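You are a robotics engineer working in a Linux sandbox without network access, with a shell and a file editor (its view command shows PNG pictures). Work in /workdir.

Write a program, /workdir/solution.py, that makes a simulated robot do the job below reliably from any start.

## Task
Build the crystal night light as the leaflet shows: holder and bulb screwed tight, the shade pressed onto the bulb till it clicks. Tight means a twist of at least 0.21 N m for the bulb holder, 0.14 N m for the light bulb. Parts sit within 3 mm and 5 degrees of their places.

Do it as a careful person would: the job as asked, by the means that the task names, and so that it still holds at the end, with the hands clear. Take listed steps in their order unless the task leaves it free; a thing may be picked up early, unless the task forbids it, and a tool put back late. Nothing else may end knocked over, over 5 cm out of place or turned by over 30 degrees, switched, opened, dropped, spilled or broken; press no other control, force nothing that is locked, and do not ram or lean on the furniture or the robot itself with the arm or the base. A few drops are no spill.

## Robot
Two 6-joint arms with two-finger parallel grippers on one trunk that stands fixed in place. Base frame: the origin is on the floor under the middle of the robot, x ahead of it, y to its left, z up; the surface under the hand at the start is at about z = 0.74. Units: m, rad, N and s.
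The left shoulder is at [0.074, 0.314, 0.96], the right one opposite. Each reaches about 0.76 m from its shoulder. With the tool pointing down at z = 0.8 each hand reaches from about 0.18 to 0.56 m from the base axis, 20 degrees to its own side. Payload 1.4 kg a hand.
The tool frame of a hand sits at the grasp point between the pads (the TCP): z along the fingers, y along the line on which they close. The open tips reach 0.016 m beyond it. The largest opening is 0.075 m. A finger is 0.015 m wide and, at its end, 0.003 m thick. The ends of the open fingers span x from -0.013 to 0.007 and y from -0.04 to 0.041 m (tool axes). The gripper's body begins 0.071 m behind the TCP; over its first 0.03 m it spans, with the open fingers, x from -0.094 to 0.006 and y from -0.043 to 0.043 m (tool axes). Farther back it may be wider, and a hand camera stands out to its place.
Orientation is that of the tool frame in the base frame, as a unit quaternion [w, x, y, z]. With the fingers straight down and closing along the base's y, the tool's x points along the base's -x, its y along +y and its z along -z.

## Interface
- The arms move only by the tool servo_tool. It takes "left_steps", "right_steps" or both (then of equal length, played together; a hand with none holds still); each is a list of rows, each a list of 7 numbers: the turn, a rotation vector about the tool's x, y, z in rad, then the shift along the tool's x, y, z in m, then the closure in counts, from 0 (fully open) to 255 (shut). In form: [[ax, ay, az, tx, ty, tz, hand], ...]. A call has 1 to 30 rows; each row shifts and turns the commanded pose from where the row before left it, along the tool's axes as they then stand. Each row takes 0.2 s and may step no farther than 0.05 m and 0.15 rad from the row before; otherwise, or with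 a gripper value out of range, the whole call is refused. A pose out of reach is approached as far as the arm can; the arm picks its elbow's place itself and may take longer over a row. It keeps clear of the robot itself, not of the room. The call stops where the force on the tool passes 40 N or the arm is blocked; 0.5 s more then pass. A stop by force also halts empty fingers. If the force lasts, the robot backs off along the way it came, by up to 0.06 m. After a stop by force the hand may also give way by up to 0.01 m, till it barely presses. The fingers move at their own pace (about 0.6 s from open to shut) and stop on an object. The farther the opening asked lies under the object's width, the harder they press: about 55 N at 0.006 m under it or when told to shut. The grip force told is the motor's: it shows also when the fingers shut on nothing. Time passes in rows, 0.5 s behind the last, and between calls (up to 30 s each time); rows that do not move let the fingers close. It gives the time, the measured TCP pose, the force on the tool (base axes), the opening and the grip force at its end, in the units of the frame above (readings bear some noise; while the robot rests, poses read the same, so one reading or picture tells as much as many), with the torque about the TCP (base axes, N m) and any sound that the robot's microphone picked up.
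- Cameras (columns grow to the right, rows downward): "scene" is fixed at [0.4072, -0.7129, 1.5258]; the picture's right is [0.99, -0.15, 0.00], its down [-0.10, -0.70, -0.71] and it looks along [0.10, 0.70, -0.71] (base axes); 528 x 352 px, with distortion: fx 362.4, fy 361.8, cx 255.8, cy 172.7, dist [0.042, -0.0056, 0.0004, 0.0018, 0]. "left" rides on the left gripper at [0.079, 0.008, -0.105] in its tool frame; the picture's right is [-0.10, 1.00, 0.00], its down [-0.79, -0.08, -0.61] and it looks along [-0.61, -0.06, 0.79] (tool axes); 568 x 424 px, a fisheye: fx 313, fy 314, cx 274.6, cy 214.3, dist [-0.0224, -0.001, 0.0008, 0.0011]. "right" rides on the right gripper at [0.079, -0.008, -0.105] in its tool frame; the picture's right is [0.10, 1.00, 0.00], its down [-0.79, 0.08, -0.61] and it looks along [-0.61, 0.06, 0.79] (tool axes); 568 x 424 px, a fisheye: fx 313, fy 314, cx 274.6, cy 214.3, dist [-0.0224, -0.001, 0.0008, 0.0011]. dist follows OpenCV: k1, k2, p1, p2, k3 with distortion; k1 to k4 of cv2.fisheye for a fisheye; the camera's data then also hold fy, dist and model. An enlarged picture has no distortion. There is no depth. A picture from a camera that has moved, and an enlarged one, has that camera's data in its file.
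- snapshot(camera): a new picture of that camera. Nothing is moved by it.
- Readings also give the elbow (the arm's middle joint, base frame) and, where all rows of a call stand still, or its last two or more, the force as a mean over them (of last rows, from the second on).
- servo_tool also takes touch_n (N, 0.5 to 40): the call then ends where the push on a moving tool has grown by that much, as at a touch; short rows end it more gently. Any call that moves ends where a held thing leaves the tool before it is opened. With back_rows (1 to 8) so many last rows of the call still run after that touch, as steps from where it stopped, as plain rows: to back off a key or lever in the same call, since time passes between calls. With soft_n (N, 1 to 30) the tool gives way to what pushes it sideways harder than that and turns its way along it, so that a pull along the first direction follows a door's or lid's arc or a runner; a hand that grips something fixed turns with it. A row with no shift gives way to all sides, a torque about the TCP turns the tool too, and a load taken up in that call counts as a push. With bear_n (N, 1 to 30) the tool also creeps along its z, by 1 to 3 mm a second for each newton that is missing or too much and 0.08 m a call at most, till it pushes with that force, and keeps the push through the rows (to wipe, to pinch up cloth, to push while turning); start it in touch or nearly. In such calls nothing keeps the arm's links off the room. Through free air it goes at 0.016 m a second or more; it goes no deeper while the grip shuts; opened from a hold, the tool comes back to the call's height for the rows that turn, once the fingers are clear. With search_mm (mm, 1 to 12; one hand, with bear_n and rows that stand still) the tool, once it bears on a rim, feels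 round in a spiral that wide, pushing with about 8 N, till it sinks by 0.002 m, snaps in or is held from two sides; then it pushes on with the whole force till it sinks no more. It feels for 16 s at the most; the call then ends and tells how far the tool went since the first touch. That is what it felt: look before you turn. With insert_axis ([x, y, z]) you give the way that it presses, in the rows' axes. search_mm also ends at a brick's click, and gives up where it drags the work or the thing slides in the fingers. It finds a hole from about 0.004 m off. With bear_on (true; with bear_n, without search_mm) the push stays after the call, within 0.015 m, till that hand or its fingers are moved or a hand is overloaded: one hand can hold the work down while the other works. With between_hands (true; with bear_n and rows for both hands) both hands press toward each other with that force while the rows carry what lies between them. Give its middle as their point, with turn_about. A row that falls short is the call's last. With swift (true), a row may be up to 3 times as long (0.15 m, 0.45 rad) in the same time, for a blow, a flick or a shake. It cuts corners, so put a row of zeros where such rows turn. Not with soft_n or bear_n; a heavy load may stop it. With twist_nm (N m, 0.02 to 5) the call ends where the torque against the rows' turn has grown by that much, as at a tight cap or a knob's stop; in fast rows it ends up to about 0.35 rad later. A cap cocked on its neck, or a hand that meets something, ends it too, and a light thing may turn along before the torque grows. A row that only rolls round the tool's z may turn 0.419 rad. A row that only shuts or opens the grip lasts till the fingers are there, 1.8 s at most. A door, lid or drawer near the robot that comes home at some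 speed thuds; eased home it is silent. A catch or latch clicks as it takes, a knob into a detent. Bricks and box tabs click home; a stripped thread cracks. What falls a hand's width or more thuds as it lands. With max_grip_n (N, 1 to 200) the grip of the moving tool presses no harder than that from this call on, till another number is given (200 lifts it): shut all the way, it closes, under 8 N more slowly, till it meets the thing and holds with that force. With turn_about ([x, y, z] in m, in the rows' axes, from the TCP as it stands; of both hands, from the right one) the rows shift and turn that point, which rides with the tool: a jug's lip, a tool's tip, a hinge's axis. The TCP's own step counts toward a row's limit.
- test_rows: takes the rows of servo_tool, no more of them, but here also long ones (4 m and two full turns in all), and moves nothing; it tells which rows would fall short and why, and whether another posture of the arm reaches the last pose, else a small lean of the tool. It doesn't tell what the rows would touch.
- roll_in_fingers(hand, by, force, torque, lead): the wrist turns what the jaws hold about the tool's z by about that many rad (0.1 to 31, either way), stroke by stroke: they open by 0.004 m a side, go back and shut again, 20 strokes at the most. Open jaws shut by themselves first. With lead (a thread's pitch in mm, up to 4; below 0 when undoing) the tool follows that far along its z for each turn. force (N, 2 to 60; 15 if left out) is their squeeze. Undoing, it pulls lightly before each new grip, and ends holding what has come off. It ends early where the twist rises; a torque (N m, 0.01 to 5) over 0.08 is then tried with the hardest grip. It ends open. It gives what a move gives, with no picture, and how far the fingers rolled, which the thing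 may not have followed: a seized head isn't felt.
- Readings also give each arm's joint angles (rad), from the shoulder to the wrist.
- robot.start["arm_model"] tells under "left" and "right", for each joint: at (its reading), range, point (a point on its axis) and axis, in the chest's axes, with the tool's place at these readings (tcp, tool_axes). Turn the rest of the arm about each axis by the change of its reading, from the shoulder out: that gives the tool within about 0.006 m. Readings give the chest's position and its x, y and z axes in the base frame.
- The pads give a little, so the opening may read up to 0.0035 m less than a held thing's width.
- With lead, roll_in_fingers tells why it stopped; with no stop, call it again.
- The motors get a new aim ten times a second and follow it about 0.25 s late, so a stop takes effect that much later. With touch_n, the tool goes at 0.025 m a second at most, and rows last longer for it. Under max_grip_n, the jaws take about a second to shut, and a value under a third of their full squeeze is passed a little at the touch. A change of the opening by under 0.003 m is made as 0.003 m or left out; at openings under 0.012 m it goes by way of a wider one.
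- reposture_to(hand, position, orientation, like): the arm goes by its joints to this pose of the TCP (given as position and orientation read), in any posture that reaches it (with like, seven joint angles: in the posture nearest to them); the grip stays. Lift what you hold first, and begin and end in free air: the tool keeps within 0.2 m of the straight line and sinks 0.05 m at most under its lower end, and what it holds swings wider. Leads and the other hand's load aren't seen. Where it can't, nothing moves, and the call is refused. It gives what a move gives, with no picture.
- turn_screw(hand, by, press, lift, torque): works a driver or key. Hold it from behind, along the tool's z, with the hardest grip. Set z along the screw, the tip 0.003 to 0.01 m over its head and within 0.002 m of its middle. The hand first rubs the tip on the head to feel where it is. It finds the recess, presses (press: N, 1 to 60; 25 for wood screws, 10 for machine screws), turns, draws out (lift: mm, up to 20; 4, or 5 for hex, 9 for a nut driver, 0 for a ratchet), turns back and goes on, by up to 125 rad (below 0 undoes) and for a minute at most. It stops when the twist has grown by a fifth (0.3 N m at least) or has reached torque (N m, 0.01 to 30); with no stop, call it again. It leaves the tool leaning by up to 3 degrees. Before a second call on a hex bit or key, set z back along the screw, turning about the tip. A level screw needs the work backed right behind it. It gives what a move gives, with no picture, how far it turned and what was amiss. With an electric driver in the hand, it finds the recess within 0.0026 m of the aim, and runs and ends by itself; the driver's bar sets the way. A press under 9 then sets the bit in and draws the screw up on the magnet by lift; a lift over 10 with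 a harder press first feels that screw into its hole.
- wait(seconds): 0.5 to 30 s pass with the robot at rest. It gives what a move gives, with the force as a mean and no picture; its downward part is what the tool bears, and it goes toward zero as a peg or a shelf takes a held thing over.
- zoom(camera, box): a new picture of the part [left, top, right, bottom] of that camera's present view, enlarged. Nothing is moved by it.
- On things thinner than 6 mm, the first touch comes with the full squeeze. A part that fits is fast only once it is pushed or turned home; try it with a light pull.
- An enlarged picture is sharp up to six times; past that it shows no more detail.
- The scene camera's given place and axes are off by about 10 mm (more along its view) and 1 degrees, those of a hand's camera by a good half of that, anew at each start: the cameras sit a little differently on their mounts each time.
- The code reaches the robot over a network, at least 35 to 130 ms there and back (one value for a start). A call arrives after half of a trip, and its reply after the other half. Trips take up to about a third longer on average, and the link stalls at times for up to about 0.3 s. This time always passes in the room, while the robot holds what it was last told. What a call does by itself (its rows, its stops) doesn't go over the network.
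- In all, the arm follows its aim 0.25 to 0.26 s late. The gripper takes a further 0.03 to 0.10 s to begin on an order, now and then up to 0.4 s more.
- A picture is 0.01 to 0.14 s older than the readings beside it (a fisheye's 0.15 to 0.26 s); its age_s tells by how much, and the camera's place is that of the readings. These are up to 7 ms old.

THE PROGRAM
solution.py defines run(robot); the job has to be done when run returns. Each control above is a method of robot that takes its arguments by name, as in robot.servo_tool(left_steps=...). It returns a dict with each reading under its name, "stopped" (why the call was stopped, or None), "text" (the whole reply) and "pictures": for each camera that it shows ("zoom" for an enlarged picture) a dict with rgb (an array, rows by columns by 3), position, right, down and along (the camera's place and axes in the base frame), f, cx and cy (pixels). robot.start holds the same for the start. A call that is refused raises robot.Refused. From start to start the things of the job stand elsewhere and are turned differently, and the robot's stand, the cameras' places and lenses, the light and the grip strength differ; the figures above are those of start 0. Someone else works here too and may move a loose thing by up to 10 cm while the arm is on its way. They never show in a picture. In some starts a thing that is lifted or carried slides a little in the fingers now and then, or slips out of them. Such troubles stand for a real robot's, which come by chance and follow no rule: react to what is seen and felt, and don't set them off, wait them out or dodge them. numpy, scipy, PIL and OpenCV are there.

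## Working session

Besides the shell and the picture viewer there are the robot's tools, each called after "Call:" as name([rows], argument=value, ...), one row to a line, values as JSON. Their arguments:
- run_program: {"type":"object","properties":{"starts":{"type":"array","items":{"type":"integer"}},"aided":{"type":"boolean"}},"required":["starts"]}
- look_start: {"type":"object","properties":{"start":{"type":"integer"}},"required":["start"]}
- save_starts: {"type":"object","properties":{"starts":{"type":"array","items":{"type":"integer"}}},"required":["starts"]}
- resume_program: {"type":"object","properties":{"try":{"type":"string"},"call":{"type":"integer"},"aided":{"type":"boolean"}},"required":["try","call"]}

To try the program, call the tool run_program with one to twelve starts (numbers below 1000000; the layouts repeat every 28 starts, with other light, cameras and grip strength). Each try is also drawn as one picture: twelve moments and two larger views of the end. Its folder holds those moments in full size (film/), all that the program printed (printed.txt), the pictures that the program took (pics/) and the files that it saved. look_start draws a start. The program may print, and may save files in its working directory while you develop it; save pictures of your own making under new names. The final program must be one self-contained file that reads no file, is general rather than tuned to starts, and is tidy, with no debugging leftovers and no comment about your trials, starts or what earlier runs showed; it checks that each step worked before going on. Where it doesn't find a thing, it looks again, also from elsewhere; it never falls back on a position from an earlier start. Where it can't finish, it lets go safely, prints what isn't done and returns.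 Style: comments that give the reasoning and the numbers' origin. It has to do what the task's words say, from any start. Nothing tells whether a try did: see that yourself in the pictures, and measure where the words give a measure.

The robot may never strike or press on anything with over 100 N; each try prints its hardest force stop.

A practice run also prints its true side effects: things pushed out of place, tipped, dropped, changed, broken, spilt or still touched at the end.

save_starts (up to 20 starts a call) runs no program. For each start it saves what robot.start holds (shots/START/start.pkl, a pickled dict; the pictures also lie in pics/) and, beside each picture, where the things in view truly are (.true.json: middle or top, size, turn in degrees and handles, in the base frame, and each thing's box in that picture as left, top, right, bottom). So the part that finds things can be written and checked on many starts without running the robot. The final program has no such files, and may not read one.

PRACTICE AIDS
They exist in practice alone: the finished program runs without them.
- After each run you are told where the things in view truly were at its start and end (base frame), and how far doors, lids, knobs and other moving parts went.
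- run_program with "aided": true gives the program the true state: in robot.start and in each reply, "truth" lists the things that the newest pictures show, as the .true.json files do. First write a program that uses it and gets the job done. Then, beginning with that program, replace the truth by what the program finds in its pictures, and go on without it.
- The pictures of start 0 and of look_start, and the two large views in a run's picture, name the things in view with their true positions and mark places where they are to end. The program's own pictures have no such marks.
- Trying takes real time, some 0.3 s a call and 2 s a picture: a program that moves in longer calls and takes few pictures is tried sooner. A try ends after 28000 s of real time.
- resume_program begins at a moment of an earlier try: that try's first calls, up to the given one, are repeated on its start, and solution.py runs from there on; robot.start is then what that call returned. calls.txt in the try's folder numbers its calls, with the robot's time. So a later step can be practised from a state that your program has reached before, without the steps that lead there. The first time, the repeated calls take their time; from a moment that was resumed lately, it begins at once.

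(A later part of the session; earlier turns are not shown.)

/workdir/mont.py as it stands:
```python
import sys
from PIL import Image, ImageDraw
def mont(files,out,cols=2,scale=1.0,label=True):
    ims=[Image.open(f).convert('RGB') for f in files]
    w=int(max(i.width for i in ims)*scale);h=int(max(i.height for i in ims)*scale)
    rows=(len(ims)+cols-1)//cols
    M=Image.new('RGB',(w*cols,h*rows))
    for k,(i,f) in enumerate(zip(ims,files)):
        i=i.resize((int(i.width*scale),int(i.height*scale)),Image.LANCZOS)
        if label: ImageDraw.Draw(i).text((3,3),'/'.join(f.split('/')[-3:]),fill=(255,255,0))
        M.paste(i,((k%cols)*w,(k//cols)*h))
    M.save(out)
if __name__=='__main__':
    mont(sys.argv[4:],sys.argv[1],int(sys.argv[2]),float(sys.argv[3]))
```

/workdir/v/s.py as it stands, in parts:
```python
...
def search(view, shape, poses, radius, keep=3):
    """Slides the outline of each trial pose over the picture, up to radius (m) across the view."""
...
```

```bash
cd /workdir && cat src/j_screw.py src/k_shade.py
```

```text
# ----------------------------------------------------------------------------------------------
# Screwing in the holder and the bulb
# ----------------------------------------------------------------------------------------------
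class Thread:
    """A part that screws on: what it goes onto, how far over its final place it stands when only
    set on (m), its pitch (m), and the grip (N) and the twist (N m) that tighten it."""

    def __init__(self, onto, travel, pitch, force, twist):
        self.onto, self.travel, self.pitch, self.force, self.twist = onto, travel, pitch, force, twist


# The twists are the task's 0.21 and 0.14 N m with a margin for the joints' friction, which may
# make up 0.15 N m of the reading.  The pads pass on about 0.4 times the grip times the width.
THREADS = {HOLDER: Thread(SLEEVE, 0.006, 0.0015, 60, 0.42), BULB: Thread(HOLDER, 0.008, 0.003, 30, 0.32)}
DISH_RIM = -0.0046  # its height over the dish's middle


class Screwer(Builder):
    def __init__(self, robot):
        super().__init__(robot)
        self.steadying = False

    def steady(self):
        """The left hand takes hold of the dish's rim, since the whole lamp spins at 0.13 N m."""
        arm, dish, seat, options = self.left, self.room.things[DISH], np.array([-0.003, 0, 0.008]), []
        for lean, aside in product((80, 84), range(-55, -14, 5)):
            hold = hold_at(dish, lean * DEG, DISH_RIM, seat)
            yaw = arm.heading(dish.centre) + aside * DEG
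            p, rot = upright(hold, dish.centre, yaw)
            back = -unit(flat(rot[:, 2]))
            q = arm.cal.joints(p + np.outer([0, 0.03, 0.055], back), rot)
            if joint_room(q).min() > 0.05:
                # The flatter it lies and the farther round to the left, the more room the right hand has to turn.
                cost = (100 * over_by(0.025, arm.clearance(q, WIDEST, self.lamp).min()) + 3 * over_by(0.25, joint_room(q).min())
                        + 3 * over_by(0.5, q[:, 4].min()) + (aside + 55) / 60 + (84 - lean) / 5)
                options.append((cost, hold, yaw, back))
        if not options:
            raise Trouble("the left hand can't reach the dish")
        _, hold, yaw, back = min(options, key=lambda option: option[0])
        arm.closure = closure_for(WIDEST)
        arm.travel(arm.reach(*upright(hold, dish.centre + 0.055 * back, yaw)), rest=2)
        self.steadying = True
        for away, doubt in ((0.03, 0.014), (0.012, 0.004)):
            self.measure(arm, dish, doubt, 0.4)
            arm.line(*upright(hold, dish.centre + away * back, yaw), 0.012)
            arm.settle(*upright(hold, dish.centre + away * back, yaw), seat, 0.0015, 0.003, 0.04, 4)
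        arm.line(*upright(hold, dish.centre, yaw), 0.008)
        self.say("steady", arm.settle(*upright(hold, dish.centre, yaw), seat, 0.0012, 0.002, 0.04, 4), (yaw - arm.heading(dish.centre)) / DEG)
        arm.grip(0, 25)
        self.say("steadied", arm.opening)
        self.truth(DISH, FOOT)
        if abs(arm.opening - 2 * DISH.radius + 0.001) > 0.004:
            raise Trouble("the dish is not squarely between the fingers")

    def release_lamp(self):
        if self.steadying:
            arm, self.steadying = self.left, False
            arm.relax()
            arm.grip(WIDEST)
            p, rot = arm.pose()
            arm.line(p - 0.05 * unit(flat(rot[:, 2])), rot, 0.015)

    def sweep(self, hold, centre):
        """The headings between which the right hand can turn a part there, from the left to the right."""
        arm, shape = self.right, hold.thing.shape
        yaws = arm.heading(centre) + np.arange(-65, 66, 5) * DEG
        p, rot = (np.array(a) for a in zip(*[upright(hold, centre, yaw) for yaw in yaws]))
        q = arm.cal.joints(p, rot)
        # With its fifth joint nearly straight the wrist has to whip round, and the hand strays.
        ok = (joint_room(q) > 0.07) & (np.abs(q[:, 4] - np.pi / 2) < 1.1)
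        ok[ok] = arm.clearance(q[ok], GRIPS[shape].width + 0.018, self.lamp + [shape], load=False) > 0.003
        runs = np.split(np.arange(len(yaws)), np.flatnonzero(~ok))
        run = max((r[ok[r]] for r in runs), key=len)
        return (yaws[run[-1]], yaws[run[0]]) if len(run) else (0, 0)

    def first_turn(self, hold):
        """The cost of setting a part on its thread in that hold, and the headings for its first turn."""
        shape = hold.thing.shape
        place = np.r_[self.room.things[FOOT].centre[:2], TABLE + HEIGHTS[shape] + THREADS[shape].travel]
        (first, last), (high, low) = (self.sweep(hold, place + h * UP) for h in (0, 0.024))
        first = min(first, high, self.right.heading(place) + 35 * DEG)
        last = max(last, first - 70 * DEG)
        if first - last < 30 * DEG or first < low or not 15 * DEG < lean_of(hold.axis) < 108 * DEG:
            return np.inf, 0, 0
        return 2 * (70 * DEG - first + last) + 0.7 * abs(lean_of(hold.axis) - 55 * DEG), first, last

    def set_on(self):
        """Sets the part in the right hand onto its thread and gives it a first turn."""
        arm, hold = self.right, self.right.held
        shape = hold.thing.shape
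        thread, below = THREADS[shape], self.room.things[THREADS[shape].onto]
        rise = HEIGHTS[shape] + thread.travel - HEIGHTS[thread.onto]
        cost, first, last = self.first_turn(hold)
        self.say("set_on", lean_of(hold.axis) / DEG, first / DEG, last / DEG)
        if not np.isfinite(cost):
            raise Trouble("the %s sits badly in the fingers" % shape.name)

        def over(height, yaw=first):
            return upright(hold, below.centre + (rise + height) * UP, yaw)

        def settle(height, level):
            return arm.settle(*over(height), hold.centre + shape.bottom * hold.axis, level, 0.002, 0.02, 6)

        arm.travel(arm.reach(*over(0.024)), rest=2)
        for height, doubt, level in ((0.018, 0.014, 0.0015), (0.012, 0.003, 0.0008)):
            self.check_hold(arm, 0.004)
            self.measure(arm, below, doubt, 0.4)
            arm.line(*over(height), 0.012)
            self.say("  step", settle(height, level))
        self.say("  step", settle(0.004, 0.0008))
        arm.line(*over(-0.004), 0.004, rest=2)
        self.say("  on", (arm.pose()[0] - over(0)[0]) * 1000)
        self.truth(shape, FOOT)
        # The thread begins 7 mm below the rim; a part that stands on the rim holds the hand back.
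        if arm.pose()[0][2] - over(0)[0][2] > 0.004 or self.check_hold(arm, 0.003) > 0.004:
            arm.line(*over(0.024), 0.012)
            raise Trouble("the %s has not gone onto its thread" % shape.name)
        ok = arm.line(*over(-0.003, last), 0.03, hold.centre, swing_step=0.1, twist_nm=0.12, may_stop=True)
        self.say("  turned", ok, (arm.pose()[0] - over(0, last)[0]) * 1000)
        self.let_go(arm)
        hold.thing.score = 0
        p, rot = arm.pose()
        arm.line(p + 0.03 * UP, rot, rest=2)
        self.truth(shape, FOOT)
        if not self.seen_on_lamp(arm, shape, thread.travel + 0.001):
            raise Lost(shape)

    def screw(self, thing):
        """Turns a part that sits on its thread, stroke by stroke, till it is home and tight."""
        arm, shape, grip, thread = self.right, thing.shape, GRIPS[thing.shape], THREADS[thing.shape]
        below, options = self.room.things[thread.onto], []
        for lean in np.arange(25, 66, 5) * DEG:
            hold = hold_at(thing, lean, grip.place, np.array([0, 0, 0.007]))
            first, last = self.sweep(hold, thing.centre)
            above = arm.cal.joints(*upright(hold, thing.centre + 0.035 * UP, (first + last) / 2))
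            if first - last > 35 * DEG and joint_room(above) > 0.05:
                options.append((first - last - 0.5 * lean, first, last, hold))
        if not options:
            raise Trouble("the right hand can't reach the %s" % shape.name)
        _, first, last, hold = max(options, key=lambda option: option[0])
        middle, opening = (first + last) / 2, closure_for(grip.width + 0.018)
        self.say("screw", lean_of(hold.axis) / DEG, (first - last) / DEG)

        def swing_to(yaw, height=0.0, rest=1):
            arm.closure = opening
            arm.line(*upright(hold, thing.centre + height * UP, yaw), 0.04, hold.centre, pause=1, rest=rest)

        def stroke(start, end, force, twist, pace):
            """Swings back with open fingers, grips and turns; gives how far it came, if the twist stopped it."""
            swing_to(start)
            arm.closure = 255  # shut in the same call, so that the twist counts from the empty hand's
            sink = thread.pitch * (start - end) / (2 * np.pi) + 0.001
            through = arm.line(*upright(hold, thing.centre - sink * UP, end), 0.04, hold.centre, swing_step=pace,
                               pause=1, rest=0, max_grip_n=force, twist_nm=twist, may_stop=True)
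            rot = arm.pose()[1]
            turned = start - np.arctan2(-rot[1, 0], -rot[0, 0])
            self.say("  stroke", through, twist, turned / DEG, (arm.pose()[0] + rot @ hold.centre - thing.centre) * 1000, arm.opening, arm.reply["right_torque"][2], rotvec(arm.cal.tool(arm.command)[1] @ rot.T)[2], arm.reply["left_torque"][2], arm.reply.get("heard"))
            self.truth(shape, FOOT)
            if arm.opening < grip.width - 0.006:
                raise Lost(FOOT)
            return None if through or not arm.reply["stopped"] else turned

        def gap():
            """Looks at the part and the one below it; gives how far it still has to go down."""
            swing_to(middle, rest=2)
            self.measure(arm, below, 0.005, 0.3)
            self.measure(arm, thing, 0.005, 0.45)
            self.say("  gap", (thing.centre[2] - below.centre[2] - HEIGHTS[shape] + HEIGHTS[thread.onto]) * 1000)
            return thing.centre[2] - below.centre[2] - HEIGHTS[shape] + HEIGHTS[thread.onto]

        arm.closure = opening
        arm.travel(arm.reach(*upright(hold, thing.centre + 0.03 * UP, middle)), rest=2)
        self.measure(arm, thing, 0.012, 0.45)
        try:
            # Quick strokes with a light grip run it down till the twist rises, or for a turn more than it needs.
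            jams, strokes = 0, int((thread.travel / thread.pitch + 1.5) * 2 * np.pi / (first - last)) + 1
            for n in range(strokes):
                if n % 4 == 0:
                    gap()
                if stroke(first, last, grip.force + 4, 0.12, 0.14) is not None:
                    if gap() < 0.0025:
                        break
                    jams += 1
                    if jams == 4:
                        raise Trouble("the %s jams on its thread" % shape.name)
            if gap() > 0.003:
                raise Trouble("the %s doesn't go down its thread" % shape.name)
            # Slow, hard strokes tighten it.  Once it is tight, a stroke only winds up the soft wrist,
            # by less than 20 degrees; two such in a row rule out a stop by the joints' friction.
            firm, reach = 0, min(0.45, (first - last) / 2)
            for _ in range(16):
                turned = stroke(middle + reach, middle - reach, thread.force, thread.twist, 0.04)
                firm = firm + 1 if turned is not None and turned < 20 * DEG else 0
                if firm == 2:
                    return
            raise Trouble("the %s doesn't get tight" % shape.name)
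        finally:
            arm.relax()
            arm.grip(grip.width + 0.018)
            p, rot = arm.pose()
            arm.line(p + 0.03 * UP, rot, 0.015)

    def screw_in(self, shape):
        """Puts the holder or the bulb on and screws it tight."""
        if not self.knows(FOOT):
            self.locate(FOOT)
        if shape not in self.lamp and (self.knows(shape) or not self.seen_on_lamp(self.right, shape, THREADS[shape].travel + 0.001)):
            self.left.park()
            self.fetch(self.right, shape, lambda hold: self.first_turn(hold)[0])
            self.left.park()
            self.set_on()
        self.right.park()
        self.steady()
        self.screw(self.room.things[shape])
        self.release_lamp()


# ----------------------------------------------------------------------------------------------
# The shade
# ----------------------------------------------------------------------------------------------
def press_leads(q, side):
    """How far each joint's command has to lead it: to take up its friction, and for each newton downward."""
    each = jacobian(q, side).T @ [0, 0, -1, 0, 0, 0] / STIFFNESS
    return 0.8 * np.clip(each * STIFFNESS * 50, -1, 1) * friction_lag(q), each


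def most_force(q, side):
    """How hard the arm can press down in that posture (N), short of its 40 N stop."""
    forces, (slack, each) = np.arange(1, 39), press_leads(q, side)
    lead = slack + forces[:, None] * each
    return int(np.sum((np.abs(lead).max(1) < MOST_LEAD) & (joint_room(q + lead) > 0.015)))


class Shader(Screwer):
    def way_to_press(self, arm, hold, lift):
        """The cost of pressing the shade on in that hold, from that far over its place, and the best heading."""
        place, best = np.r_[self.room.things[FOOT].centre[:2], TABLE + HEIGHTS[SHADE]], (np.inf, 0)
        for aside in np.arange(-50, 51, 10) * DEG:
            p, rot = upright(hold, place, arm.heading(place) + aside)
            q = arm.cal.joints(np.array([p, p + lift * UP]), rot)
            if joint_room(q).min() > 0.06 and lean_of(hold.axis) < 80 * DEG:
                cost = (38 - most_force(q[0], arm.side)) / 8 + 3 * over_by(0.15, joint_room(q).min()) + 0.3 * abs(aside)
                best = min(best, (cost, arm.heading(place) + aside))
        return best

    def stand_by(self, arm):
        """Takes a camera to where it sees the holder and the shade over it, from the side and 0.29 m away."""
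        place = np.r_[self.room.things[FOOT].centre[:2], 1.02]
        arm.closure = closure_for(WIDEST)
        for aside in np.array([-20, 0, -40, 20]) * DEG * MIRROR[arm.side][1]:
            yaw = arm.heading(place) + aside
            if self.visit(arm, place - 0.17 * leaning(np.pi / 2, yaw), attitude(yaw, 78 * DEG)):
                return
        raise Trouble("the lamp can't be seen from the side")

    def shade_offset(self, arm, centre, axis, doubt):
        """How far the shade, about at that pose, is from its place on the lamp as that camera sees it; its axis."""
        holder = self.room.things[HOLDER]
        self.measure(arm, holder, 0.012, 0.4)
        view = arm.zoom(centre, SHADE.size + doubt)
        fit = self.match(view, SHADE, centre, [axis], doubt)
        offset = fit.centre - holder.centre - (HEIGHTS[SHADE] - HEIGHTS[HOLDER]) * UP
        self.show(view, [fit], "shade", offset * 1000, fit.axis[:2] / DEG)
        self.truth(SHADE, BULB)
        if fit.score < 0.45:
            raise Trouble("the shade is not seen over the lamp")
        return offset, fit.axis

    def clicked(self):
        return any(word in self.right.heard for word in ("snap", "click"))

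    def press(self, arm, hold):
        """Presses straight down with the gripped shade, harder and harder, till it clicks."""
        arm.grip(0, 60)
        (p0, rot0), jac = arm.pose(), jacobian(arm.q, arm.side)
        rot0 = swing(rot0 @ hold.axis, UP) @ rot0
        (slack, each), most = press_leads(arm.q, arm.side), most_force(arm.q, arm.side)
        base = arm.q + slack
        for force in [2, 4] + list(np.linspace(4, most, 2 + most // 3)[1:]):
            if self.clicked():
                break
            # The springs aren't known exactly, so whatever the hand strays is taken off the next command.
            p, rot = arm.pose()
            base = base + 0.7 * np.linalg.solve(jac, np.r_[flat(p0 - p), rotvec(rot0 @ rot.T)])
            going = arm.send(list(np.linspace(arm.command, base + force * each, 4)[1:]), rest=2, may_stop=True)
            self.say("  press", force, going, (arm.pose()[0] - p0) * 1000, rotvec(rot0 @ arm.pose()[1].T) / DEG, arm.reply[arm.side + "_contact_force"], self.right.heard)
            if not going or norm(arm.pose()[0] - p0) > 0.015:
                break
        self.truth(SHADE, BULB)
        arm.relax()

    def lift_off(self, arm):
        arm.held = None
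        arm.grip(GRIPS[SHADE].opening + 0.006)
        p, rot = arm.pose()
        arm.line(p + 0.025 * UP, rot, 0.012)

    def lower_shade(self):
        """Lowers the shade in the right hand onto the bulb, guided by the left camera, and presses it on."""
        arm, hold = self.right, self.right.held
        cost, yaw = self.way_to_press(arm, hold, 0.072)
        if not np.isfinite(cost):
            raise Trouble("the shade sits badly in the fingers")
        self.stand_by(self.left)
        place = self.room.things[HOLDER].centre + (HEIGHTS[SHADE] - HEIGHTS[HOLDER]) * UP

        def over(height):
            return upright(hold, place + height * UP, yaw)

        arm.travel(arm.reach(*over(0.072)), rest=2)  # its rim clears the bulb from 0.056 m up
        for height, doubt in ((0.066, 0.016), (0.034, 0.006), (0.012, 0.004)):
            arm.line(*over(height), 0.012)
            arm.settle(*over(height), hold.centre, 0.0012, 0.003, 0.015, 5)
            self.check_hold(arm)
            p, rot = arm.pose()
            near = self.room.things[HOLDER].centre + (HEIGHTS[SHADE] - HEIGHTS[HOLDER]) * UP + p + rot @ hold.centre - place
            place = p + rot @ hold.centre - self.shade_offset(self.left, near, rot @ hold.axis, doubt)[0]
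        # The clip meets the bulb 2 to 4 mm over its place; from then on the hand stays behind.
        for height in np.arange(0.008, -0.005, -0.002):
            arm.settle(*over(height), hold.centre, 0.001, 0.0012, 0.015, 4)
            self.say("  lower", height, (arm.pose()[0] - over(height)[0]) * 1000)
            if arm.pose()[0][2] - over(height)[0][2] > 0.003:
                break
        self.truth(SHADE, BULB)
        try:
            self.press(arm, hold)
        finally:
            hold.thing.centre, hold.thing.axis, hold.thing.score = place, UP, 0
            self.lift_off(arm)

    def press_again(self):
        """Takes the shade on the lamp by its finial anew, with the arm and the posture that press hardest."""
        shade, options = self.room.things[SHADE], []
        for arm, lean in product((self.right, self.left), range(20, 51, 3)):
            hold = hold_at(shade, lean * DEG, GRIPS[SHADE].place, SEATS[1])
            options.append((*self.way_to_press(arm, hold, 0.026), arm, hold))
        cost, yaw, arm, hold = min(options, key=lambda option: option[0])
        self.say("press again", arm.side, cost, lean_of(hold.axis) / DEG)
        if not np.isfinite(cost):
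            raise Trouble("no hand reaches the top of the shade")
        arm.other.park()
        arm.closure = closure_for(GRIPS[SHADE].opening + 0.012)
        arm.travel(arm.reach(*upright(hold, shade.centre + 0.026 * UP, yaw)), rest=2)
        for height, doubt in ((0.012, 0.012), (0.0, 0.004)):
            self.measure(arm, shade, doubt, 0.45)
            arm.line(*upright(hold, shade.centre + height * UP, yaw), 0.008)
        arm.settle(*upright(hold, shade.centre, yaw), SEATS[1], 0.001, 0.002, 0.02, 5)
        try:
            self.press(arm, hold)
        finally:
            self.lift_off(arm)
        arm.park()

    def fit_shade(self):
        """Puts the shade on the bulb and presses it till it clicks."""
        if not self.knows(FOOT):
            self.locate(FOOT)
        if SHADE in self.lamp:
            self.press_again()
        elif self.knows(SHADE) or not self.seen_on_lamp(self.left, SHADE, 0.006):
            self.left.park()
            self.fetch(self.right, SHADE, lambda hold: self.way_to_press(self.right, hold, 0.072)[0])
            self.right.heard = ""
            self.lower_shade()
            if not self.seen_on_lamp(self.left, SHADE, 0.006):
                raise Lost(SHADE)
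        if not self.clicked():
            raise Trouble("the shade has not clicked")
        self.stand_by(self.left)
        offset, axis = self.shade_offset(self.left, self.room.things[SHADE].centre, UP, 0.008)
        if norm(offset) > 0.005 or angle(axis, UP) > 5 * DEG:
            raise Trouble("the shade is not square on the bulb")
```

```bash
cd /workdir && ls runs | tail -8 && ls runs/039_start88 | grep -v '^d[0-9]' | head -30 && sed -n '/STEP 8/,$p' runs/039_start88/log.txt | cut -c1-210 | head -150
```

```text
037_start73
037_start74
039_start84
039_start85
039_start86
039_start88
039_start89
039_start93
calls.txt
data.pkl
film
film.png
log.txt
moves.pkl
pics
printed.txt
solution.py
state0.pkl
state1.pkl
state10.pkl
state2.pkl
state3.pkl
state4.pkl
state5.pkl
state6.pkl
state7.pkl
state8.pkl
state9.pkl
406 ##### STEP 8 call 350 cpu 38
416 #134 holder 0.85/1.00 inspect [10.1 -5.3 -6.7] 89.66 3.455
416   margin 0.3371 [0.85, 0.51] 89.66
416 === grasp bulb holder right  1.364 (75, np.int64(3)) 14.67
416    TRUTH holder [ 216 -317  755] t90 y134;
419 #135 holder 0.89/1.00 measure [0.6 0.9 2.7] 0.7447
420 #136 holder 0.89/1.00 measure [ 2.8 -0.8 -1.1] 0.3287
422 #137 holder 0.90/1.00 measure [-0.3  0.2  0.1] 0.2989
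423 at grasp 0.8689 1 [ 1.  -0.2 -0.3]
425 gripped 0.0293 13.8
426 #138 holder 0.92/0.94 hold [1.  0.  0.6] 0.4212 [ 6.6  0.  12. ] 75.66 0.3826
426 set_on 75.66 83.79 13.79
432 #139 holder 0.89/0.94 hold [ 0.1 -0.  -0.1] 0.1671 [ 6.6  0.  11.9] 75.66 0.2154
432 #140 sleeve 0.73/0.54 measure [ 7.8  0.2 -5.6] 4.107
435   step 0.8303
435 #141 holder 0.90/0.94 hold [-0.  0. -0.] 0.02361 [ 6.6  0.  11.9] 75.65 0.2356
435 #142 sleeve 0.87/0.88 measure [-0.6  0.4 -0.3] 1.656
443   step 0.8754
450   step 1.537
452   on [ 2.1  0.2 -0.3]
452    TRUTH t foot [341  17 838] t0 y74; holder [340  16 948] t0 y-106;
452 #143 holder 0.85/0.94 hold [-0.1  0.2  0.1] 1.109 [ 6.6  0.2 12. ] 75.49 -0.8618
456   turned True [ 1.8 -1.7 -1.4]
459    TRUTH t foot [337  13 838] t0 y67; holder [337  13 948] t0 y-177;
459 #144 holder 0.88/0.98 on lamp [ 1.4 -5.5  3.2]
469 #145 p dish 0.74/0.87 measure [-13.7   2.3   0.4] 0.9492
470 #146 p dish 0.78/0.74 measure [ 1.4 -0.5 -0.1] 0.5533
482 steady 2.729 -38.92
483 steadied 0.0651
483    TRUTH t foot [338  13 838] t0 y67; p dish [338  12 874] t0 y141;
483 screw 25 130
488 #147 holder 0.83/1.00 measure [ 6.3 -8.   4.8] 1.625
490 #148 sleeve 0.91/0.62 measure [0.2 3.4 5.3] 1.356
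490 #149 holder 0.70/1.00 measure [-0.1 -1.3  0.6] 1.256
490   gap 4.547
  STOP stopped in row 8 (right hand): the torque grew by the amount asked; the commanded pose is now the measured one
497   stroke False 0.12 42.5 [-0.4 -1.8 -3.2] 0.0294 -0.07 0 0 None
497    TRUTH t foot [338  13 838] t0 y67; holder [338  13 947] t0 y141;
499 #150 sleeve 0.83/0.77 measure [-0.2 -0.2 -0.6] 1.396
499 #151 holder 0.70/1.00 measure [ 0.5 -0.5 -0.5] 1.27
499   gap 4.71
510   stroke True 0.12 125.8 [ 1.5 -1.7 -1.2] 0.0294 0.05 -0.07421 0.01 None
510    TRUTH t foot [338  12 838] t0 y67; holder [338  12 947] t0 y13;
522   stroke True 0.12 125.7 [ 0.3 -0.7 -2. ] 0.0291 0.04 -0.07872 0.02 None
522    TRUTH t foot [337  12 838] t0 y66; holder [337  13 946] t0 y-116;
  STOP stopped in row 12 (right hand): the torque grew by the amount asked; the commanded pose is now the measured one
532   stroke False 0.12 66.84 [ 0.5  0.2 -4.3] 0.0295 -0.04 0 -0.03 None
532    TRUTH t foot [337  12 838] t0 y66; holder [337  12 946] t0 y172;
534 #152 sleeve 0.79/0.74 measure [-1.5  0.1 -0.1] 1.362
534 #153 holder 0.71/1.00 measure [ 0.7 -1.6 -1.6] 1.429
534   gap 3.24
535 #154 sleeve 0.90/0.58 measure [-0.3  1.9  0.3] 1.222
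535 #155 holder 0.72/1.00 measure [ 0.7 -1.2  0.1] 1.253
535   gap 3.113
  STOP stopped in row 5 (right hand): the torque grew by the amount asked; the commanded pose is now the measured one
541   stroke False 0.12 11.92 [-1.9 -2.9  0.4] 0.0295 -0.05 0 -0.03 None
541    TRUTH t foot [337  12 838] t0 y66; holder [336  12 946] t0 y159;
544 #156 sleeve 0.90/0.63 measure [-0.3  0.6  0.5] 1.309
544 #157 holder 0.76/1.00 measure [-0.  -0.4  0.1] 1.698
544   gap 2.719
555   stroke True 0.12 125 [ 2.6 -0.8 -1. ] 0.0291 0.04 -0.09065 -0.01 None
555    TRUTH t foot [337  12 838] t0 y65; holder [336  12 946] t0 y32;
567   stroke True 0.12 124.7 [ 2.5 -0.8 -1.6] 0.0295 0.04 -0.09263 0 None
567    TRUTH t foot [336  12 838] t0 y64; holder [336  13 945] t0 y-98;
580   stroke True 0.12 124.7 [ 1.8 -1.3  0.3] 0.0293 0.07 -0.09494 -0.03 None
580    TRUTH t foot [336  12 838] t0 y64; holder [335  12 945] t0 y132;
583 #158 sleeve 0.80/0.72 measure [-2.8  0.7 -1.3] 1.253
583 #159 holder 0.70/1.00 measure [ 0.5 -1.6 -1.8] 1.314
583   gap 2.285
592   stroke True 0.12 124.6 [ 4.3 -1.4  0.4] 0.0293 0.05 -0.0957 -0.02 None
592    TRUTH t foot [335  11 838] t0 y63; holder [334  11 944] t0 y1;
604   stroke True 0.12 126.7 [ 3.9 -2.4  0.3] 0.0295 0.07 -0.06105 0.01 None
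604    TRUTH t foot [335  10 838] t0 y62; holder [334  11 943] t0 y-131;
616   stroke True 0.12 124.7 [ 1.4 -1.2  0.8] 0.0293 0.08 -0.09484 0 None
616    TRUTH t foot [334  11 838] t0 y62; holder [334  11 943] t0 y100;
628   stroke True 0.12 124.6 [ 2.4 -1.4  0.1] 0.0293 0.05 -0.09463 0.02 None
628    TRUTH t foot [334  11 838] t0 y62; holder [334  11 942] t0 y-30;
631 #160 sleeve 0.84/0.60 measure [-1.5  1.2 -0.1] 1.414
631 #161 holder 0.69/1.00 measure [ 0.4 -1.7 -2.1] 1.453
631   gap 0.3292
  STOP stopped in row 9 (right hand): the torque grew by the amount asked; the commanded pose is now the measured one
639   stroke False 0.12 50.5 [ 0.6  0.  -1.6] 0.0295 -0.15 0 0.03 None
639    TRUTH t foot [334  10 838] t0 y62; holder [334  10 942] t0 y-85;
641 #162 sleeve 0.91/0.53 measure [ 0.2  0.9 -0.2] 1.299
641 #163 holder 0.69/1.00 measure [ 0.4 -1.4 -0.2] 1.297
641   gap 0.3001
643 #164 sleeve 0.90/0.52 measure [-0.9  1.5 -0.3] 1.33
643 #165 holder 0.70/1.00 measure [ 0.6 -1.3 -0.3] 1.187
643   gap 0.334
653   stroke True 0.42 47.56 [-1.6 -1.2 -1. ] 0.0291 0.24 -0.07611 -0.17 None
653    TRUTH t foot [334  10 838] t0 y61; holder [334  10 942] t0 y-134;
  STOP stopped in row 5 (right hand): the torque grew by the amount asked; the commanded pose is now the measured one
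657   stroke False 0.42 1.476 [-1.2 -0.2 -1.5] 0.0293 -0.09 0 0.08 None
657    TRUTH t foot [333  10 838] t0 y61; holder [333  10 942] t0 y-138;
  STOP stopped in row 6 (right hand): the torque grew by the amount asked; the commanded pose is now the measured one
661   stroke False 0.42 4.857 [-2.  -1.   0.1] 0.0293 -0.02 0 0.01 None
661    TRUTH t foot [333  10 838] t0 y61; holder [333  10 942] t0 y-145;
671 ##### STEP 9 call 476 cpu 46
682 #167 t bulb 0.85/1.00 inspect [ 4.2 -1.1 -4.3] 60.27 7.95
682   margin 0.6875 [0.85, 0.16] 60.27
682 === grasp light bulb right  0.1542 (55, np.int64(0)) 5.268
682    TRUTH t bulb [ 218 -153  761] t62 y92;
684 #168 t bulb 0.89/1.00 measure [-0.5  2.5  0.9] 2.243
686 #169 t bulb 0.85/1.00 measure [ 3.2  1.  -1. ] 0.3559
687 #170 t bulb 0.84/1.00 measure [-1.3 -0.1  0.2] 0.7172
691 at grasp 0.6702 3 [ 0.4 -0.6 -0.5]
693 gripped 0.0409 10.6
694 #171 t bulb 0.81/0.98 hold [ 0.8 -0.1  0.6] 0.1023 [11.3 -0.1 12.5] 56.77 -0.03591
694 set_on 56.77 82.79 12.79
701 #172 t bulb 0.80/0.97 hold [-0.  -0.   0.2] 0.07472 [11.2 -0.1 12.7] 56.73 -0.1022
701 #173 holder 0.82/0.98 measure [-4.5  2.  -3. ] 2.078
703   step 0.5427
703 #174 t bulb 0.81/0.97 hold [ 0. -0. -0.] 0.07427 [11.3 -0.1 12.7] 56.66 -0.08884
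703 #175 holder 0.79/1.00 measure [ 0.5 -0.3  0. ] 2.104
707   step 0.6693
713   step 0.9123
714   on [2.6 0.2 0. ]
714    TRUTH t foot [333  10 838] t0 y61; t bulb [333  10 988] t0 y174;
714 #176 t bulb 0.74/0.97 hold [-0.2  0.5 -0.3] 1.737 [11.   0.4 12.4] 56.53 -1.82
720   turned True [ 3.4 -1.3  1.6]
722    TRUTH t foot [332   9 838] t0 y59; t bulb [332   9 988] t0 y103;
722 #177 t bulb 0.77/0.90 on lamp [ 4.8 -5.2  7.9]
732 #178 p dish 0.72/0.92 measure [-9.5  9.   0.8] 0.7799
734 #179 p dish 0.75/0.77 measure [ 0.2  0.5 -0.9] 0.36
740 steady 0.8538 -39.95
741 steadied 0.0652
741    TRUTH t foot [332   9 838] t0 y59; p dish [332   9 874] t0 y137;
741 screw 25 130
747 #180 t bulb 0.75/0.97 measure [  4.6 -13.5   3. ] 1.115
748 #181 holder 0.87/0.84 measure [-0.5  5.1  2.4] 1.586
748 #182 t bulb 0.81/0.91 measure [-0.3 -2.1  0. ] 1.253
748   gap 9.343
  STOP stopped in row 9 (right hand): the torque grew by the amount asked; the commanded pose is now the measured one
756   stroke False 0.12 47.06 [ 0.4 -1.3 -2.5] 0.0407 -0.07 0 0.04 None
756    TRUTH t foot [332   9 838] t0 y59; t bulb [332   9 987] t0 y56;
758 #183 holder 0.87/0.89 measure [0.6 1.4 0.4] 1.567
758 #184 t bulb 0.81/0.91 measure [ 0.4 -1.6 -0. ] 1.186
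758   gap 8.942
  STOP stopped in row 5 (right hand): the torque grew by the amount asked; the commanded pose is now the measured one
764   stroke False 0.12 14.02 [-1.8 -1.8 -0.5] 0.0406 -0.07 0 0.07 None
764    TRUTH t foot [332   8 838] t0 y59; t bulb [331   8 988] t0 y41;
767 #185 holder 0.86/0.89 measure [-0.3  1.2 -0.3] 1.535
767 #186 t bulb 0.82/0.90 measure [-0.1 -1.7 -0.4] 1.156
767   gap 8.77
778   stroke True 0.12 125.7 [ 3.4 -0.9 -1.6] 0.0398 0.07 -0.07773 -0.03 None
778    TRUTH t foot [332   8 838] t0 y59; t bulb [332   8 986] t0 y-87;
  STOP stopped in row 5 (right hand): the torque grew by the amount asked; the commanded pose is now the measured one
786   stroke False 0.12 9.774 [-1.7  0.   0. ] 0.0405 -0.05 0 0.05 None
786    TRUTH t foot [332   8 838] t0 y59; t bulb [331   8 986] t0 y-100;
788 #187 holder 0.86/0.89 measure [-0.5  1.6  0.2] 1.579
```

```bash
cd /workdir && cat dev.py tl.py t41.py | cut -c1-220
```

```text
import pickle,glob,os,time,sys
for f in sorted(glob.glob('/workdir/src/[a-w]*_*.py')): exec(open(f).read())
np.set_printoptions(precision=2,suppress=True,linewidth=170)
def draw(v,fits,text='',size=None,crop=None):
    im=np.clip(v.rgb,0,255).astype(np.uint8).copy()
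    for f,col in zip(fits,[(255,0,0),(0,255,0),(0,255,255),(255,0,255)]*9):
        _,_,w,u,n=v.lines(f.shape,f.centre,f.axis,5/v.scale(f.centre))
        for p in u:
            if np.abs(p).max()<5000: cv2.circle(im,tuple(int(x) for x in np.round(p*16)),8,col,-1,cv2.LINE_AA,4)
    if crop:
        f=fits[0];c=v.project(f.centre);r=f.shape.reach*v.scale(f.centre)*crop
        k=(size or 400)/2/r;im=cv2.warpAffine(im,np.float32([[k,0,k*(r-c[0])],[0,k,k*(r-c[1])]]),(size or 400,)*2,flags=cv2.INTER_CUBIC)
    elif size: im=cv2.resize(im,(size,int(size*im.shape[0]/im.shape[1])),interpolation=cv2.INTER_AREA)
    for i,t in enumerate(text.split('\n')): cv2.putText(im,t,(3,12+13*i),0,.42,(255,255,0),1,cv2.LINE_AA)
    return im
def sheet(ims,out,cols):
    h=max(i.shape[0] for i in ims);w=max(i.shape[1] for i in ims);M=np.zeros((h*((len(ims)+cols-1)//cols),w*cols,3),np.uint8)
    for k,i in enumerate(ims): M[k//cols*h:k//cols*h+i.shape[0],k%cols*w:k%cols*w+i.shape[1]]=i
    cv2.imwrite('/workdir/v/'+out,M[...,::-1])
SH={s.name:s for s in [COLLAR,LARGE_BALL,BEAD,SMALL_BALL,DISH,SLEEVE,HOLDER,BULB,FOOT,SHADE]}
def axes_all(tilts,step=20):
    return [leaning(t*DEG,a) for t in tilts for a in np.arange(0,2*np.pi,2*np.pi/max(1,int(360*np.sin(t*DEG)/step)))]
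def load(run):
    out=[];f=open(f'/workdir/runs/{run}/data.pkl','rb')
    while True:
        try: out.append(pickle.load(f))
        except Exception: return out
def mkview(e):
    n,tag,png,d,fits=e
    pic=dict(rgb=cv2.imdecode(png,1),f=d['f'][0],fy=d['f'][1],cx=d['c'][0],cy=d['c'][1])
    if d['k'] is not None: pic.update(model='fisheye',dist=d['k'])
    v=View(pic,d['eye'],d['axes']);v.q,v.tool,v.opening=d['q'],d['tool'],d['opening'];v.screens=[Thing(SH[a],b,c) for a,b,c in d.get('screens',[])];return v
SH['rod']=ROD
class FakeRobot:
    def __init__(s,n=19): s.start=pickle.load(open(f'/workdir/shots/{n}/start.pkl','rb'))
def offline(path,n=19):
    j=Job(FakeRobot(n));robot=j.robot
    class U(pickle.Unpickler):
        def persistent_load(u,k): return robot if k=='robot' else SH.get(k)
        def find_class(u,m,k): return globals()[k] if k in globals() and 'numpy' not in m else super().find_class(m,k)
    j.__dict__.update(U(open('/workdir/runs/'+path+'.pkl','rb')).load())
    j.say=lambda *w:print(*w)
    return j
# usage: tl.py run n1 n2 ... [-r] : montage of debug pictures
import sys,subprocess
run=sys.argv[1];ns=sys.argv[2:]
cols=min(4,len(ns));subprocess.run(['python3','mont.py','v/a.png',str(cols),str(min(1,1400/cols/568))]+['runs/%s/d%03d.jpg'%(run,int(n)) for n in ns])
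# dry run with ideal kinematics and stubbed vision: catches programming errors
import t40,dev,sys,traceback
from t40 import *
class Sim(FakeRobot):
    class Refused(Exception): pass
    def __init__(s,j,start): s.j=j;s.start=start;s.q={a.side:a.q.copy() for a in (j.left,j.right)};s.w={'left':.075,'right':.075};s.t=0;s.n=0;s.strokes=0;s.cl={'left':0,'right':0};s.c=dict(s.q)
    def servo_tool(s,left_steps=None,right_steps=None,**o):
        side='left' if left_steps else 'right';rows=left_steps or right_steps;p,R,_=forward(s.c[side],side);stopped=None;r={};s.n+=1
        assert 1<=len(rows)<=30
        for row in rows:
            if norm(np.array(row[:3]))>.15 or norm(np.array(row[3:6]))>.05: raise s.Refused('row too long %s'%row)
            if row[6]==255 and s.cl[side]!=255 or (row[6]==255 and 'max_grip_n' in o and s.w[side]==0):
                p0=forward(s.q[side],side)[0];d,sh=min(((t.distance(p0+R[:,2]*.006),i,k) for i,(k,t) in enumerate(s.j.room.things.items())))[::2]
                s.w[side]=0 if d>.004 else .067 if s.j.steadying and side=='left' else .009 if sh is FOOT else GRIPS[sh].width-.001
            elif row[6]<255: s.w[side]=.075*(1-row[6]/255)
            s.cl[side]=row[6]
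            if 'twist_nm' in o and o['twist_nm']>.2: stopped='twist';break
            p,R=p+R@row[3:6],R@turn(np.array(row[:3]));q=inverse(p,R,side)
            if joint_room(q)<0: r['out of reach']=1;print('OUT OF REACH',q);break
            s.c[side]=q;s.t+=.2;lag=friction_lag(q);s.q[side]=np.clip(s.q[side],q-lag,q+lag)
        if stopped or r: s.c=dict(s.q)
        s.t+=.6
        for k in s.q: r.update({k+'_joint angles':np.insert(s.q[k],2,0),k+'_gripper_width':s.w[k],k+'_grasp_force':0,k+'_contact_force':np.zeros(3),k+'_torque':np.zeros(3)})
        if sys._getframe(2).f_code.co_name=='press': r['heard']='snap'
        return dict(r,stopped=stopped,time=s.t)
class V: pass
def zoom(a,c,r):
    u=a.aim(c);half=np.clip(r*a.lens.scale(c),48,200)
    if np.any(np.abs(u-a.lens.size/2)>a.lens.size/2+half/2): raise Trouble("out of the camera's view")
    v=V();v.tool=a.pose();v.eye=a.cal.camera(a.q)[0];return v
Arm.zoom=zoom
dev.mouths=lambda v,f:[f]
for n in map(int,sys.argv[1:]):
    j=make(n);j.robot=j.left.robot=j.right.robot=R=Sim(j,j.robot.start)
    for a in (j.left,j.right): a.command=a.q.copy()
    def match(view,shape,centre,axes,doubt,lean=0,j=j):
        t=j.room.things.get(shape);f=sys._getframe(1).f_code.co_name
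        if f=='identify': return Fit(shape,centre,t.axis,.9)
        return Fit(shape,centre,axes[len(axes)//2 if len(axes)==9 else 0],.6 if f=='inspect' else .9)
    j.match=match;j.scan=lambda *a:None;j.survey=lambda a:None;j.checkpoint=lambda n:None
    dev.refine=lambda v,f,*a:f
    j.say=lambda *w: print('  ',int(R.t),*[x if not isinstance(x,float) else round(x,2) for x in w]) if str(w[0])[:3] in('TRO','SET','LOC','pre','scr') or 'shift' in [str(x) for x in w] else None
    t0=time.time();print('---',n)
    try: j.build()
    except Exception: print(traceback.format_exc()[-1500:])
    print('   end',len(j.lamp),'t',int(R.t),'calls',R.n,'cpu',int(time.time()-t0),flush=True)
```

```bash
cd /workdir && cp -r src old/src_ctx8 && for r in runs/039*; do echo $r; grep -h ' hold \[' $r/log.txt | python3 -c "
import sys,re
for l in sys.stdin:
    m=re.search(r'hold \[([^\]]*)\] (\S+)',l);v=[float(x) for x in m.group(1).split()]
    if max(map(abs,v))>1.8 or float(m.group(2))>3: print('  ',l.strip()[:150])
" | head -14; done
```

```text
runs/039_start84
   187 #70 s bead 0.94/0.90 hold [ 0.7  0.2 -0. ] 4.951 [ 1.8  0.2 11.7] 3.801 -4.938
   668 #160 t bulb 0.76/0.92 hold [ 1.6 -0.5  1.4] 10.99 [-13.3  -0.5   9.4] -64.34 1.064
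   671 #161 t bulb 0.83/0.94 hold [ 1.5 -0.   2.3] 11.01 [-11.8  -0.6  11.7] -53.34 1.272
   673 #162 t bulb 0.79/0.93 hold [ 1.5 -0.7  2.3] 11.44 [-10.3  -1.3  13.9] -42.43 4.758
   675 #163 t bulb 0.80/0.95 hold [2.3 0.1 1.8] 11.46 [-8.1 -1.2 15.7] -30.95 4.108
   676 #164 t bulb 0.81/0.94 hold [ 2.  -0.6  0.5] 8.175 [-6.1 -1.7 16.2] -22.97 6.028
   678 #165 t bulb 0.47/1.00 hold [-3.3  1.2  4.3] 4.26 [-9.4 -0.6 20.6] -26.7 3.943
   709 #172 t bulb 0.70/0.95 hold [ 2.9 -0.3  2.1] 11.19 [-13.4  -0.3  10. ] -64.15 0.923
   712 #173 t bulb 0.82/0.93 hold [ 1.9 -0.2  1.8] 10.87 [-11.5  -0.5  11.9] -53.28 1.245
   714 #174 t bulb 0.80/0.95 hold [ 1.3 -0.   2.3] 10.28 [-10.2  -0.5  14.2] -43 1.505
   716 #175 t bulb 0.82/0.94 hold [1.7 0.2 1.5] 8.888 [-8.5 -0.3 15.7] -34.14 0.775
   738 #181 t bulb 0.73/0.95 hold [ 1.5 -0.2  1. ] 9.336 [-15.1  -0.2   6.4] -71.44 -0.0352
   740 #182 t bulb 0.79/0.96 hold [ 1.3 -0.2  2.9] 12.78 [-13.9  -0.4   9.4] -58.68 0.8483
   743 #183 t bulb 0.78/0.94 hold [ 1.1 -0.8  2.2] 10.31 [-12.8  -1.2  11.6] -48.99 4.407
runs/039_start85
   346 #114 p dish 0.74/0.97 hold [ 2.6 -0.   5.1] 37.46 [ 6.9  0.1 17.2] 77.4 -2.056
runs/039_start86
   380 #127 holder 0.90/0.97 hold [ 3.6 -0.1 -0.4] 0.9231 [ 4.9 -0.1  3. ] 90.61 0.1194
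runs/039_start88
   190 #75 l ball 0.85/0.96 hold [ 0.7  0.2 -0.2] 7.532 [-0.2  0.2  3. ] 47.43 -1.663
   196 #76 l ball 0.78/0.96 hold [ 0.6 -0.   0.4] 7.004 [0.4 0.2 3.5] 40.47 -2.42
   287 #101 l ball 0.86/0.96 hold [ 0.1  0.  -0.2] 4.187 [-3.   0.2  3.9] 38.89 1.489
   289 #103 l ball 0.86/0.96 hold [0.  0.  0.1] 3.277 [-3.   0.2  3.9] 35.68 0.861
runs/039_start89
   116 #54 collar 0.95/0.91 hold [2.5 0.1 0. ] 0.9858 [ 4.2  0.1 11. ] 40.07 -0.7579
   224 #85 s bead 0.93/0.85 hold [0.7 0.1 3.5] 0.5939 [ 1.8  0.1 11. ] 20.75 -0.3206
   368 #125 sleeve 0.81/0.80 hold [ 0.2  0.1 -0.7] 3.03 [1.4 0.1 6. ] 40.2 -0.6826
   672 #169 t bulb 0.63/0.95 hold [-0.1 -0.1 -1.8] 6.88 [11.1 -0.1  2.4] 90.95 -0.277
   680 #170 t bulb 0.81/0.95 hold [-0.3  0.2  2. ] 6.878 [10.9  0.1  4.4] 84.1 -0.8755
runs/039_start93
   113 #56 collar 0.95/0.91 hold [ 3.2 -0.1  0. ] 0.1813 [ 4.6 -0.1  9.8] 40.96 -0.008106
```

```bash
cd /workdir && grep -n "TROUBLE\|LOCATE\|SET ASIDE\|STEP\|END\|left the tool" runs/039_start8[4569]/log.txt | cut -d/ -f2- | sed 's/log.txt//' | cut -c1-170 | grep -v "STEP [0-7] " | head -90
```

```text
039_start84/:215:396 ##### STEP 8 call 343 cpu 39
039_start84/:294:641 ##### STEP 9 call 446 cpu 45
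039_start84/:306:671 TROUBLE the light bulb has turned in the fingers
039_start84/:307:671 SET ASIDE light bulb
039_start84/:309:673 TROUBLE the light bulb has turned in the fingers
039_start84/:310:673 SET ASIDE light bulb
039_start84/:312:675 TROUBLE the light bulb has turned in the fingers
039_start84/:313:675 SET ASIDE light bulb
039_start84/:315:676 TROUBLE the light bulb has turned in the fingers
039_start84/:316:676 SET ASIDE light bulb
039_start84/:330:712 TROUBLE the light bulb has turned in the fingers
039_start84/:331:712 SET ASIDE light bulb
039_start84/:333:714 TROUBLE the light bulb has turned in the fingers
039_start84/:334:714 SET ASIDE light bulb
039_start84/:347:740 TROUBLE the light bulb has turned in the fingers
039_start84/:348:740 SET ASIDE light bulb
039_start84/:350:743 TROUBLE the light bulb has turned in the fingers
039_start84/:351:743 SET ASIDE light bulb
039_start84/:353:745 TROUBLE the light bulb has turned in the fingers
039_start84/:354:745 SET ASIDE light bulb
039_start84/:355:745 TROUBLE there is no place to put the light bulb down
039_start84/:356:745 SET ASIDE light bulb
039_start84/:357:745 TROUBLE there is no place to put the light bulb down
039_start84/:358:745 SET ASIDE light bulb
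039_start84/:359:745 TROUBLE there is no place to put the light bulb down
039_start84/:360:745 SET ASIDE light bulb
039_start84/:361:745 TROUBLE there is no place to put the light bulb down
039_start84/:362:745 SET ASIDE light bulb
039_start84/:363:745 TROUBLE there is no place to put the light bulb down
039_start84/:364:745 END ['t foot', 'collar', 'l ball', 's bead', 'l ball', 'p dish', 'sleeve', 'holder'] cpu 65
039_start85/:89:173 TROUBLE the large crystal ball sits badly in the fingers
039_start85/:90:173 SET ASIDE large crystal ball
039_start85/:188:364 TROUBLE the left arm was stopped: stopped in row 3 (left hand): the arm was blocked; the commanded pose is now the measured one
039_start85/:189:364 SET ASIDE drip dish
039_start85/:190:364 TROUBLE there is no place to put the drip dish down
039_start85/:191:364 SET ASIDE drip dish
039_start85/:192:364 TROUBLE there is no place to put the drip dish down
039_start85/:193:364 SET ASIDE drip dish
039_start85/:194:364 TROUBLE there is no place to put the drip dish down
039_start85/:195:364 SET ASIDE drip dish
039_start85/:196:364 TROUBLE there is no place to put the drip dish down
039_start85/:197:364 SET ASIDE drip dish
039_start85/:198:364 TROUBLE there is no place to put the drip dish down
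039_start85/:199:364 SET ASIDE drip dish
039_start85/:200:364 TROUBLE there is no place to put the drip dish down
039_start85/:201:364 SET ASIDE drip dish
039_start85/:202:364 TROUBLE there is no place to put the drip dish down
039_start85/:203:364 SET ASIDE drip dish
039_start85/:204:364 TROUBLE there is no place to put the drip dish down
039_start85/:205:364 SET ASIDE drip dish
039_start85/:206:364 TROUBLE there is no place to put the drip dish down
039_start85/:207:364 SET ASIDE drip dish
039_start85/:208:364 TROUBLE there is no place to put the drip dish down
039_start85/:209:364 SET ASIDE drip dish
039_start85/:210:364 TROUBLE there is no place to put the drip dish down
039_start85/:211:364 SET ASIDE drip dish
039_start85/:212:364 TROUBLE there is no place to put the drip dish down
039_start85/:213:364 SET ASIDE drip dish
039_start85/:214:364 TROUBLE there is no place to put the drip dish down
039_start85/:215:364 END ['t foot', 'collar', 'l ball', 's bead', 'l ball'] cpu 56
039_start86/:198:357 ##### STEP 8 call 311 cpu 37
039_start86/:290:650 ##### STEP 9 call 428 cpu 43
039_start86/:321:712 TROUBLE the light bulb is not where it was
039_start86/:327:722 LOCATE light bulb
039_start86/:338:760 TROUBLE the light bulb is not squarely between the fingers
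039_start86/:348:790 TROUBLE the light bulb is not squarely between the fingers
039_start86/:358:807 TROUBLE the light bulb is not where it was
039_start86/:359:812 LOCATE light bulb
039_start86/:363:877 TROUBLE the light bulb can't be found
039_start86/:364:879 LOCATE light bulb
039_start86/:369:945 TROUBLE the light bulb can't be found
039_start86/:370:946 LOCATE light bulb
039_start86/:373:1012 TROUBLE the light bulb can't be found
039_start86/:374:1014 END ['t foot', 'collar', 'l ball', 's bead', 'l ball', 'p dish', 'sleeve', 'holder'] cpu 64
039_start89/:83:151 TROUBLE the large crystal ball is not where it was
039_start89/:84:151 LOCATE large crystal ball
039_start89/:210:381 ##### STEP 8 call 330 cpu 39
039_start89/:241:446 TROUBLE the bulb holder is not where it was
039_start89/:300:647 ##### STEP 9 call 450 cpu 48
039_start89/:331:707 TROUBLE the light bulb is not where it was
039_start89/:337:717 LOCATE light bulb
039_start89/:341:778 TROUBLE the light bulb can't be found
039_start89/:346:792 LOCATE light bulb
039_start89/:348:851 TROUBLE the light bulb can't be found
039_start89/:353:865 LOCATE light bulb
039_start89/:358:926 TROUBLE the light bulb can't be found
039_start89/:363:940 LOCATE light bulb
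039_start89/:367:1000 TROUBLE the light bulb can't be found
039_start89/:372:1014 LOCATE light bulb
039_start89/:375:1073 TROUBLE the light bulb can't be found
```

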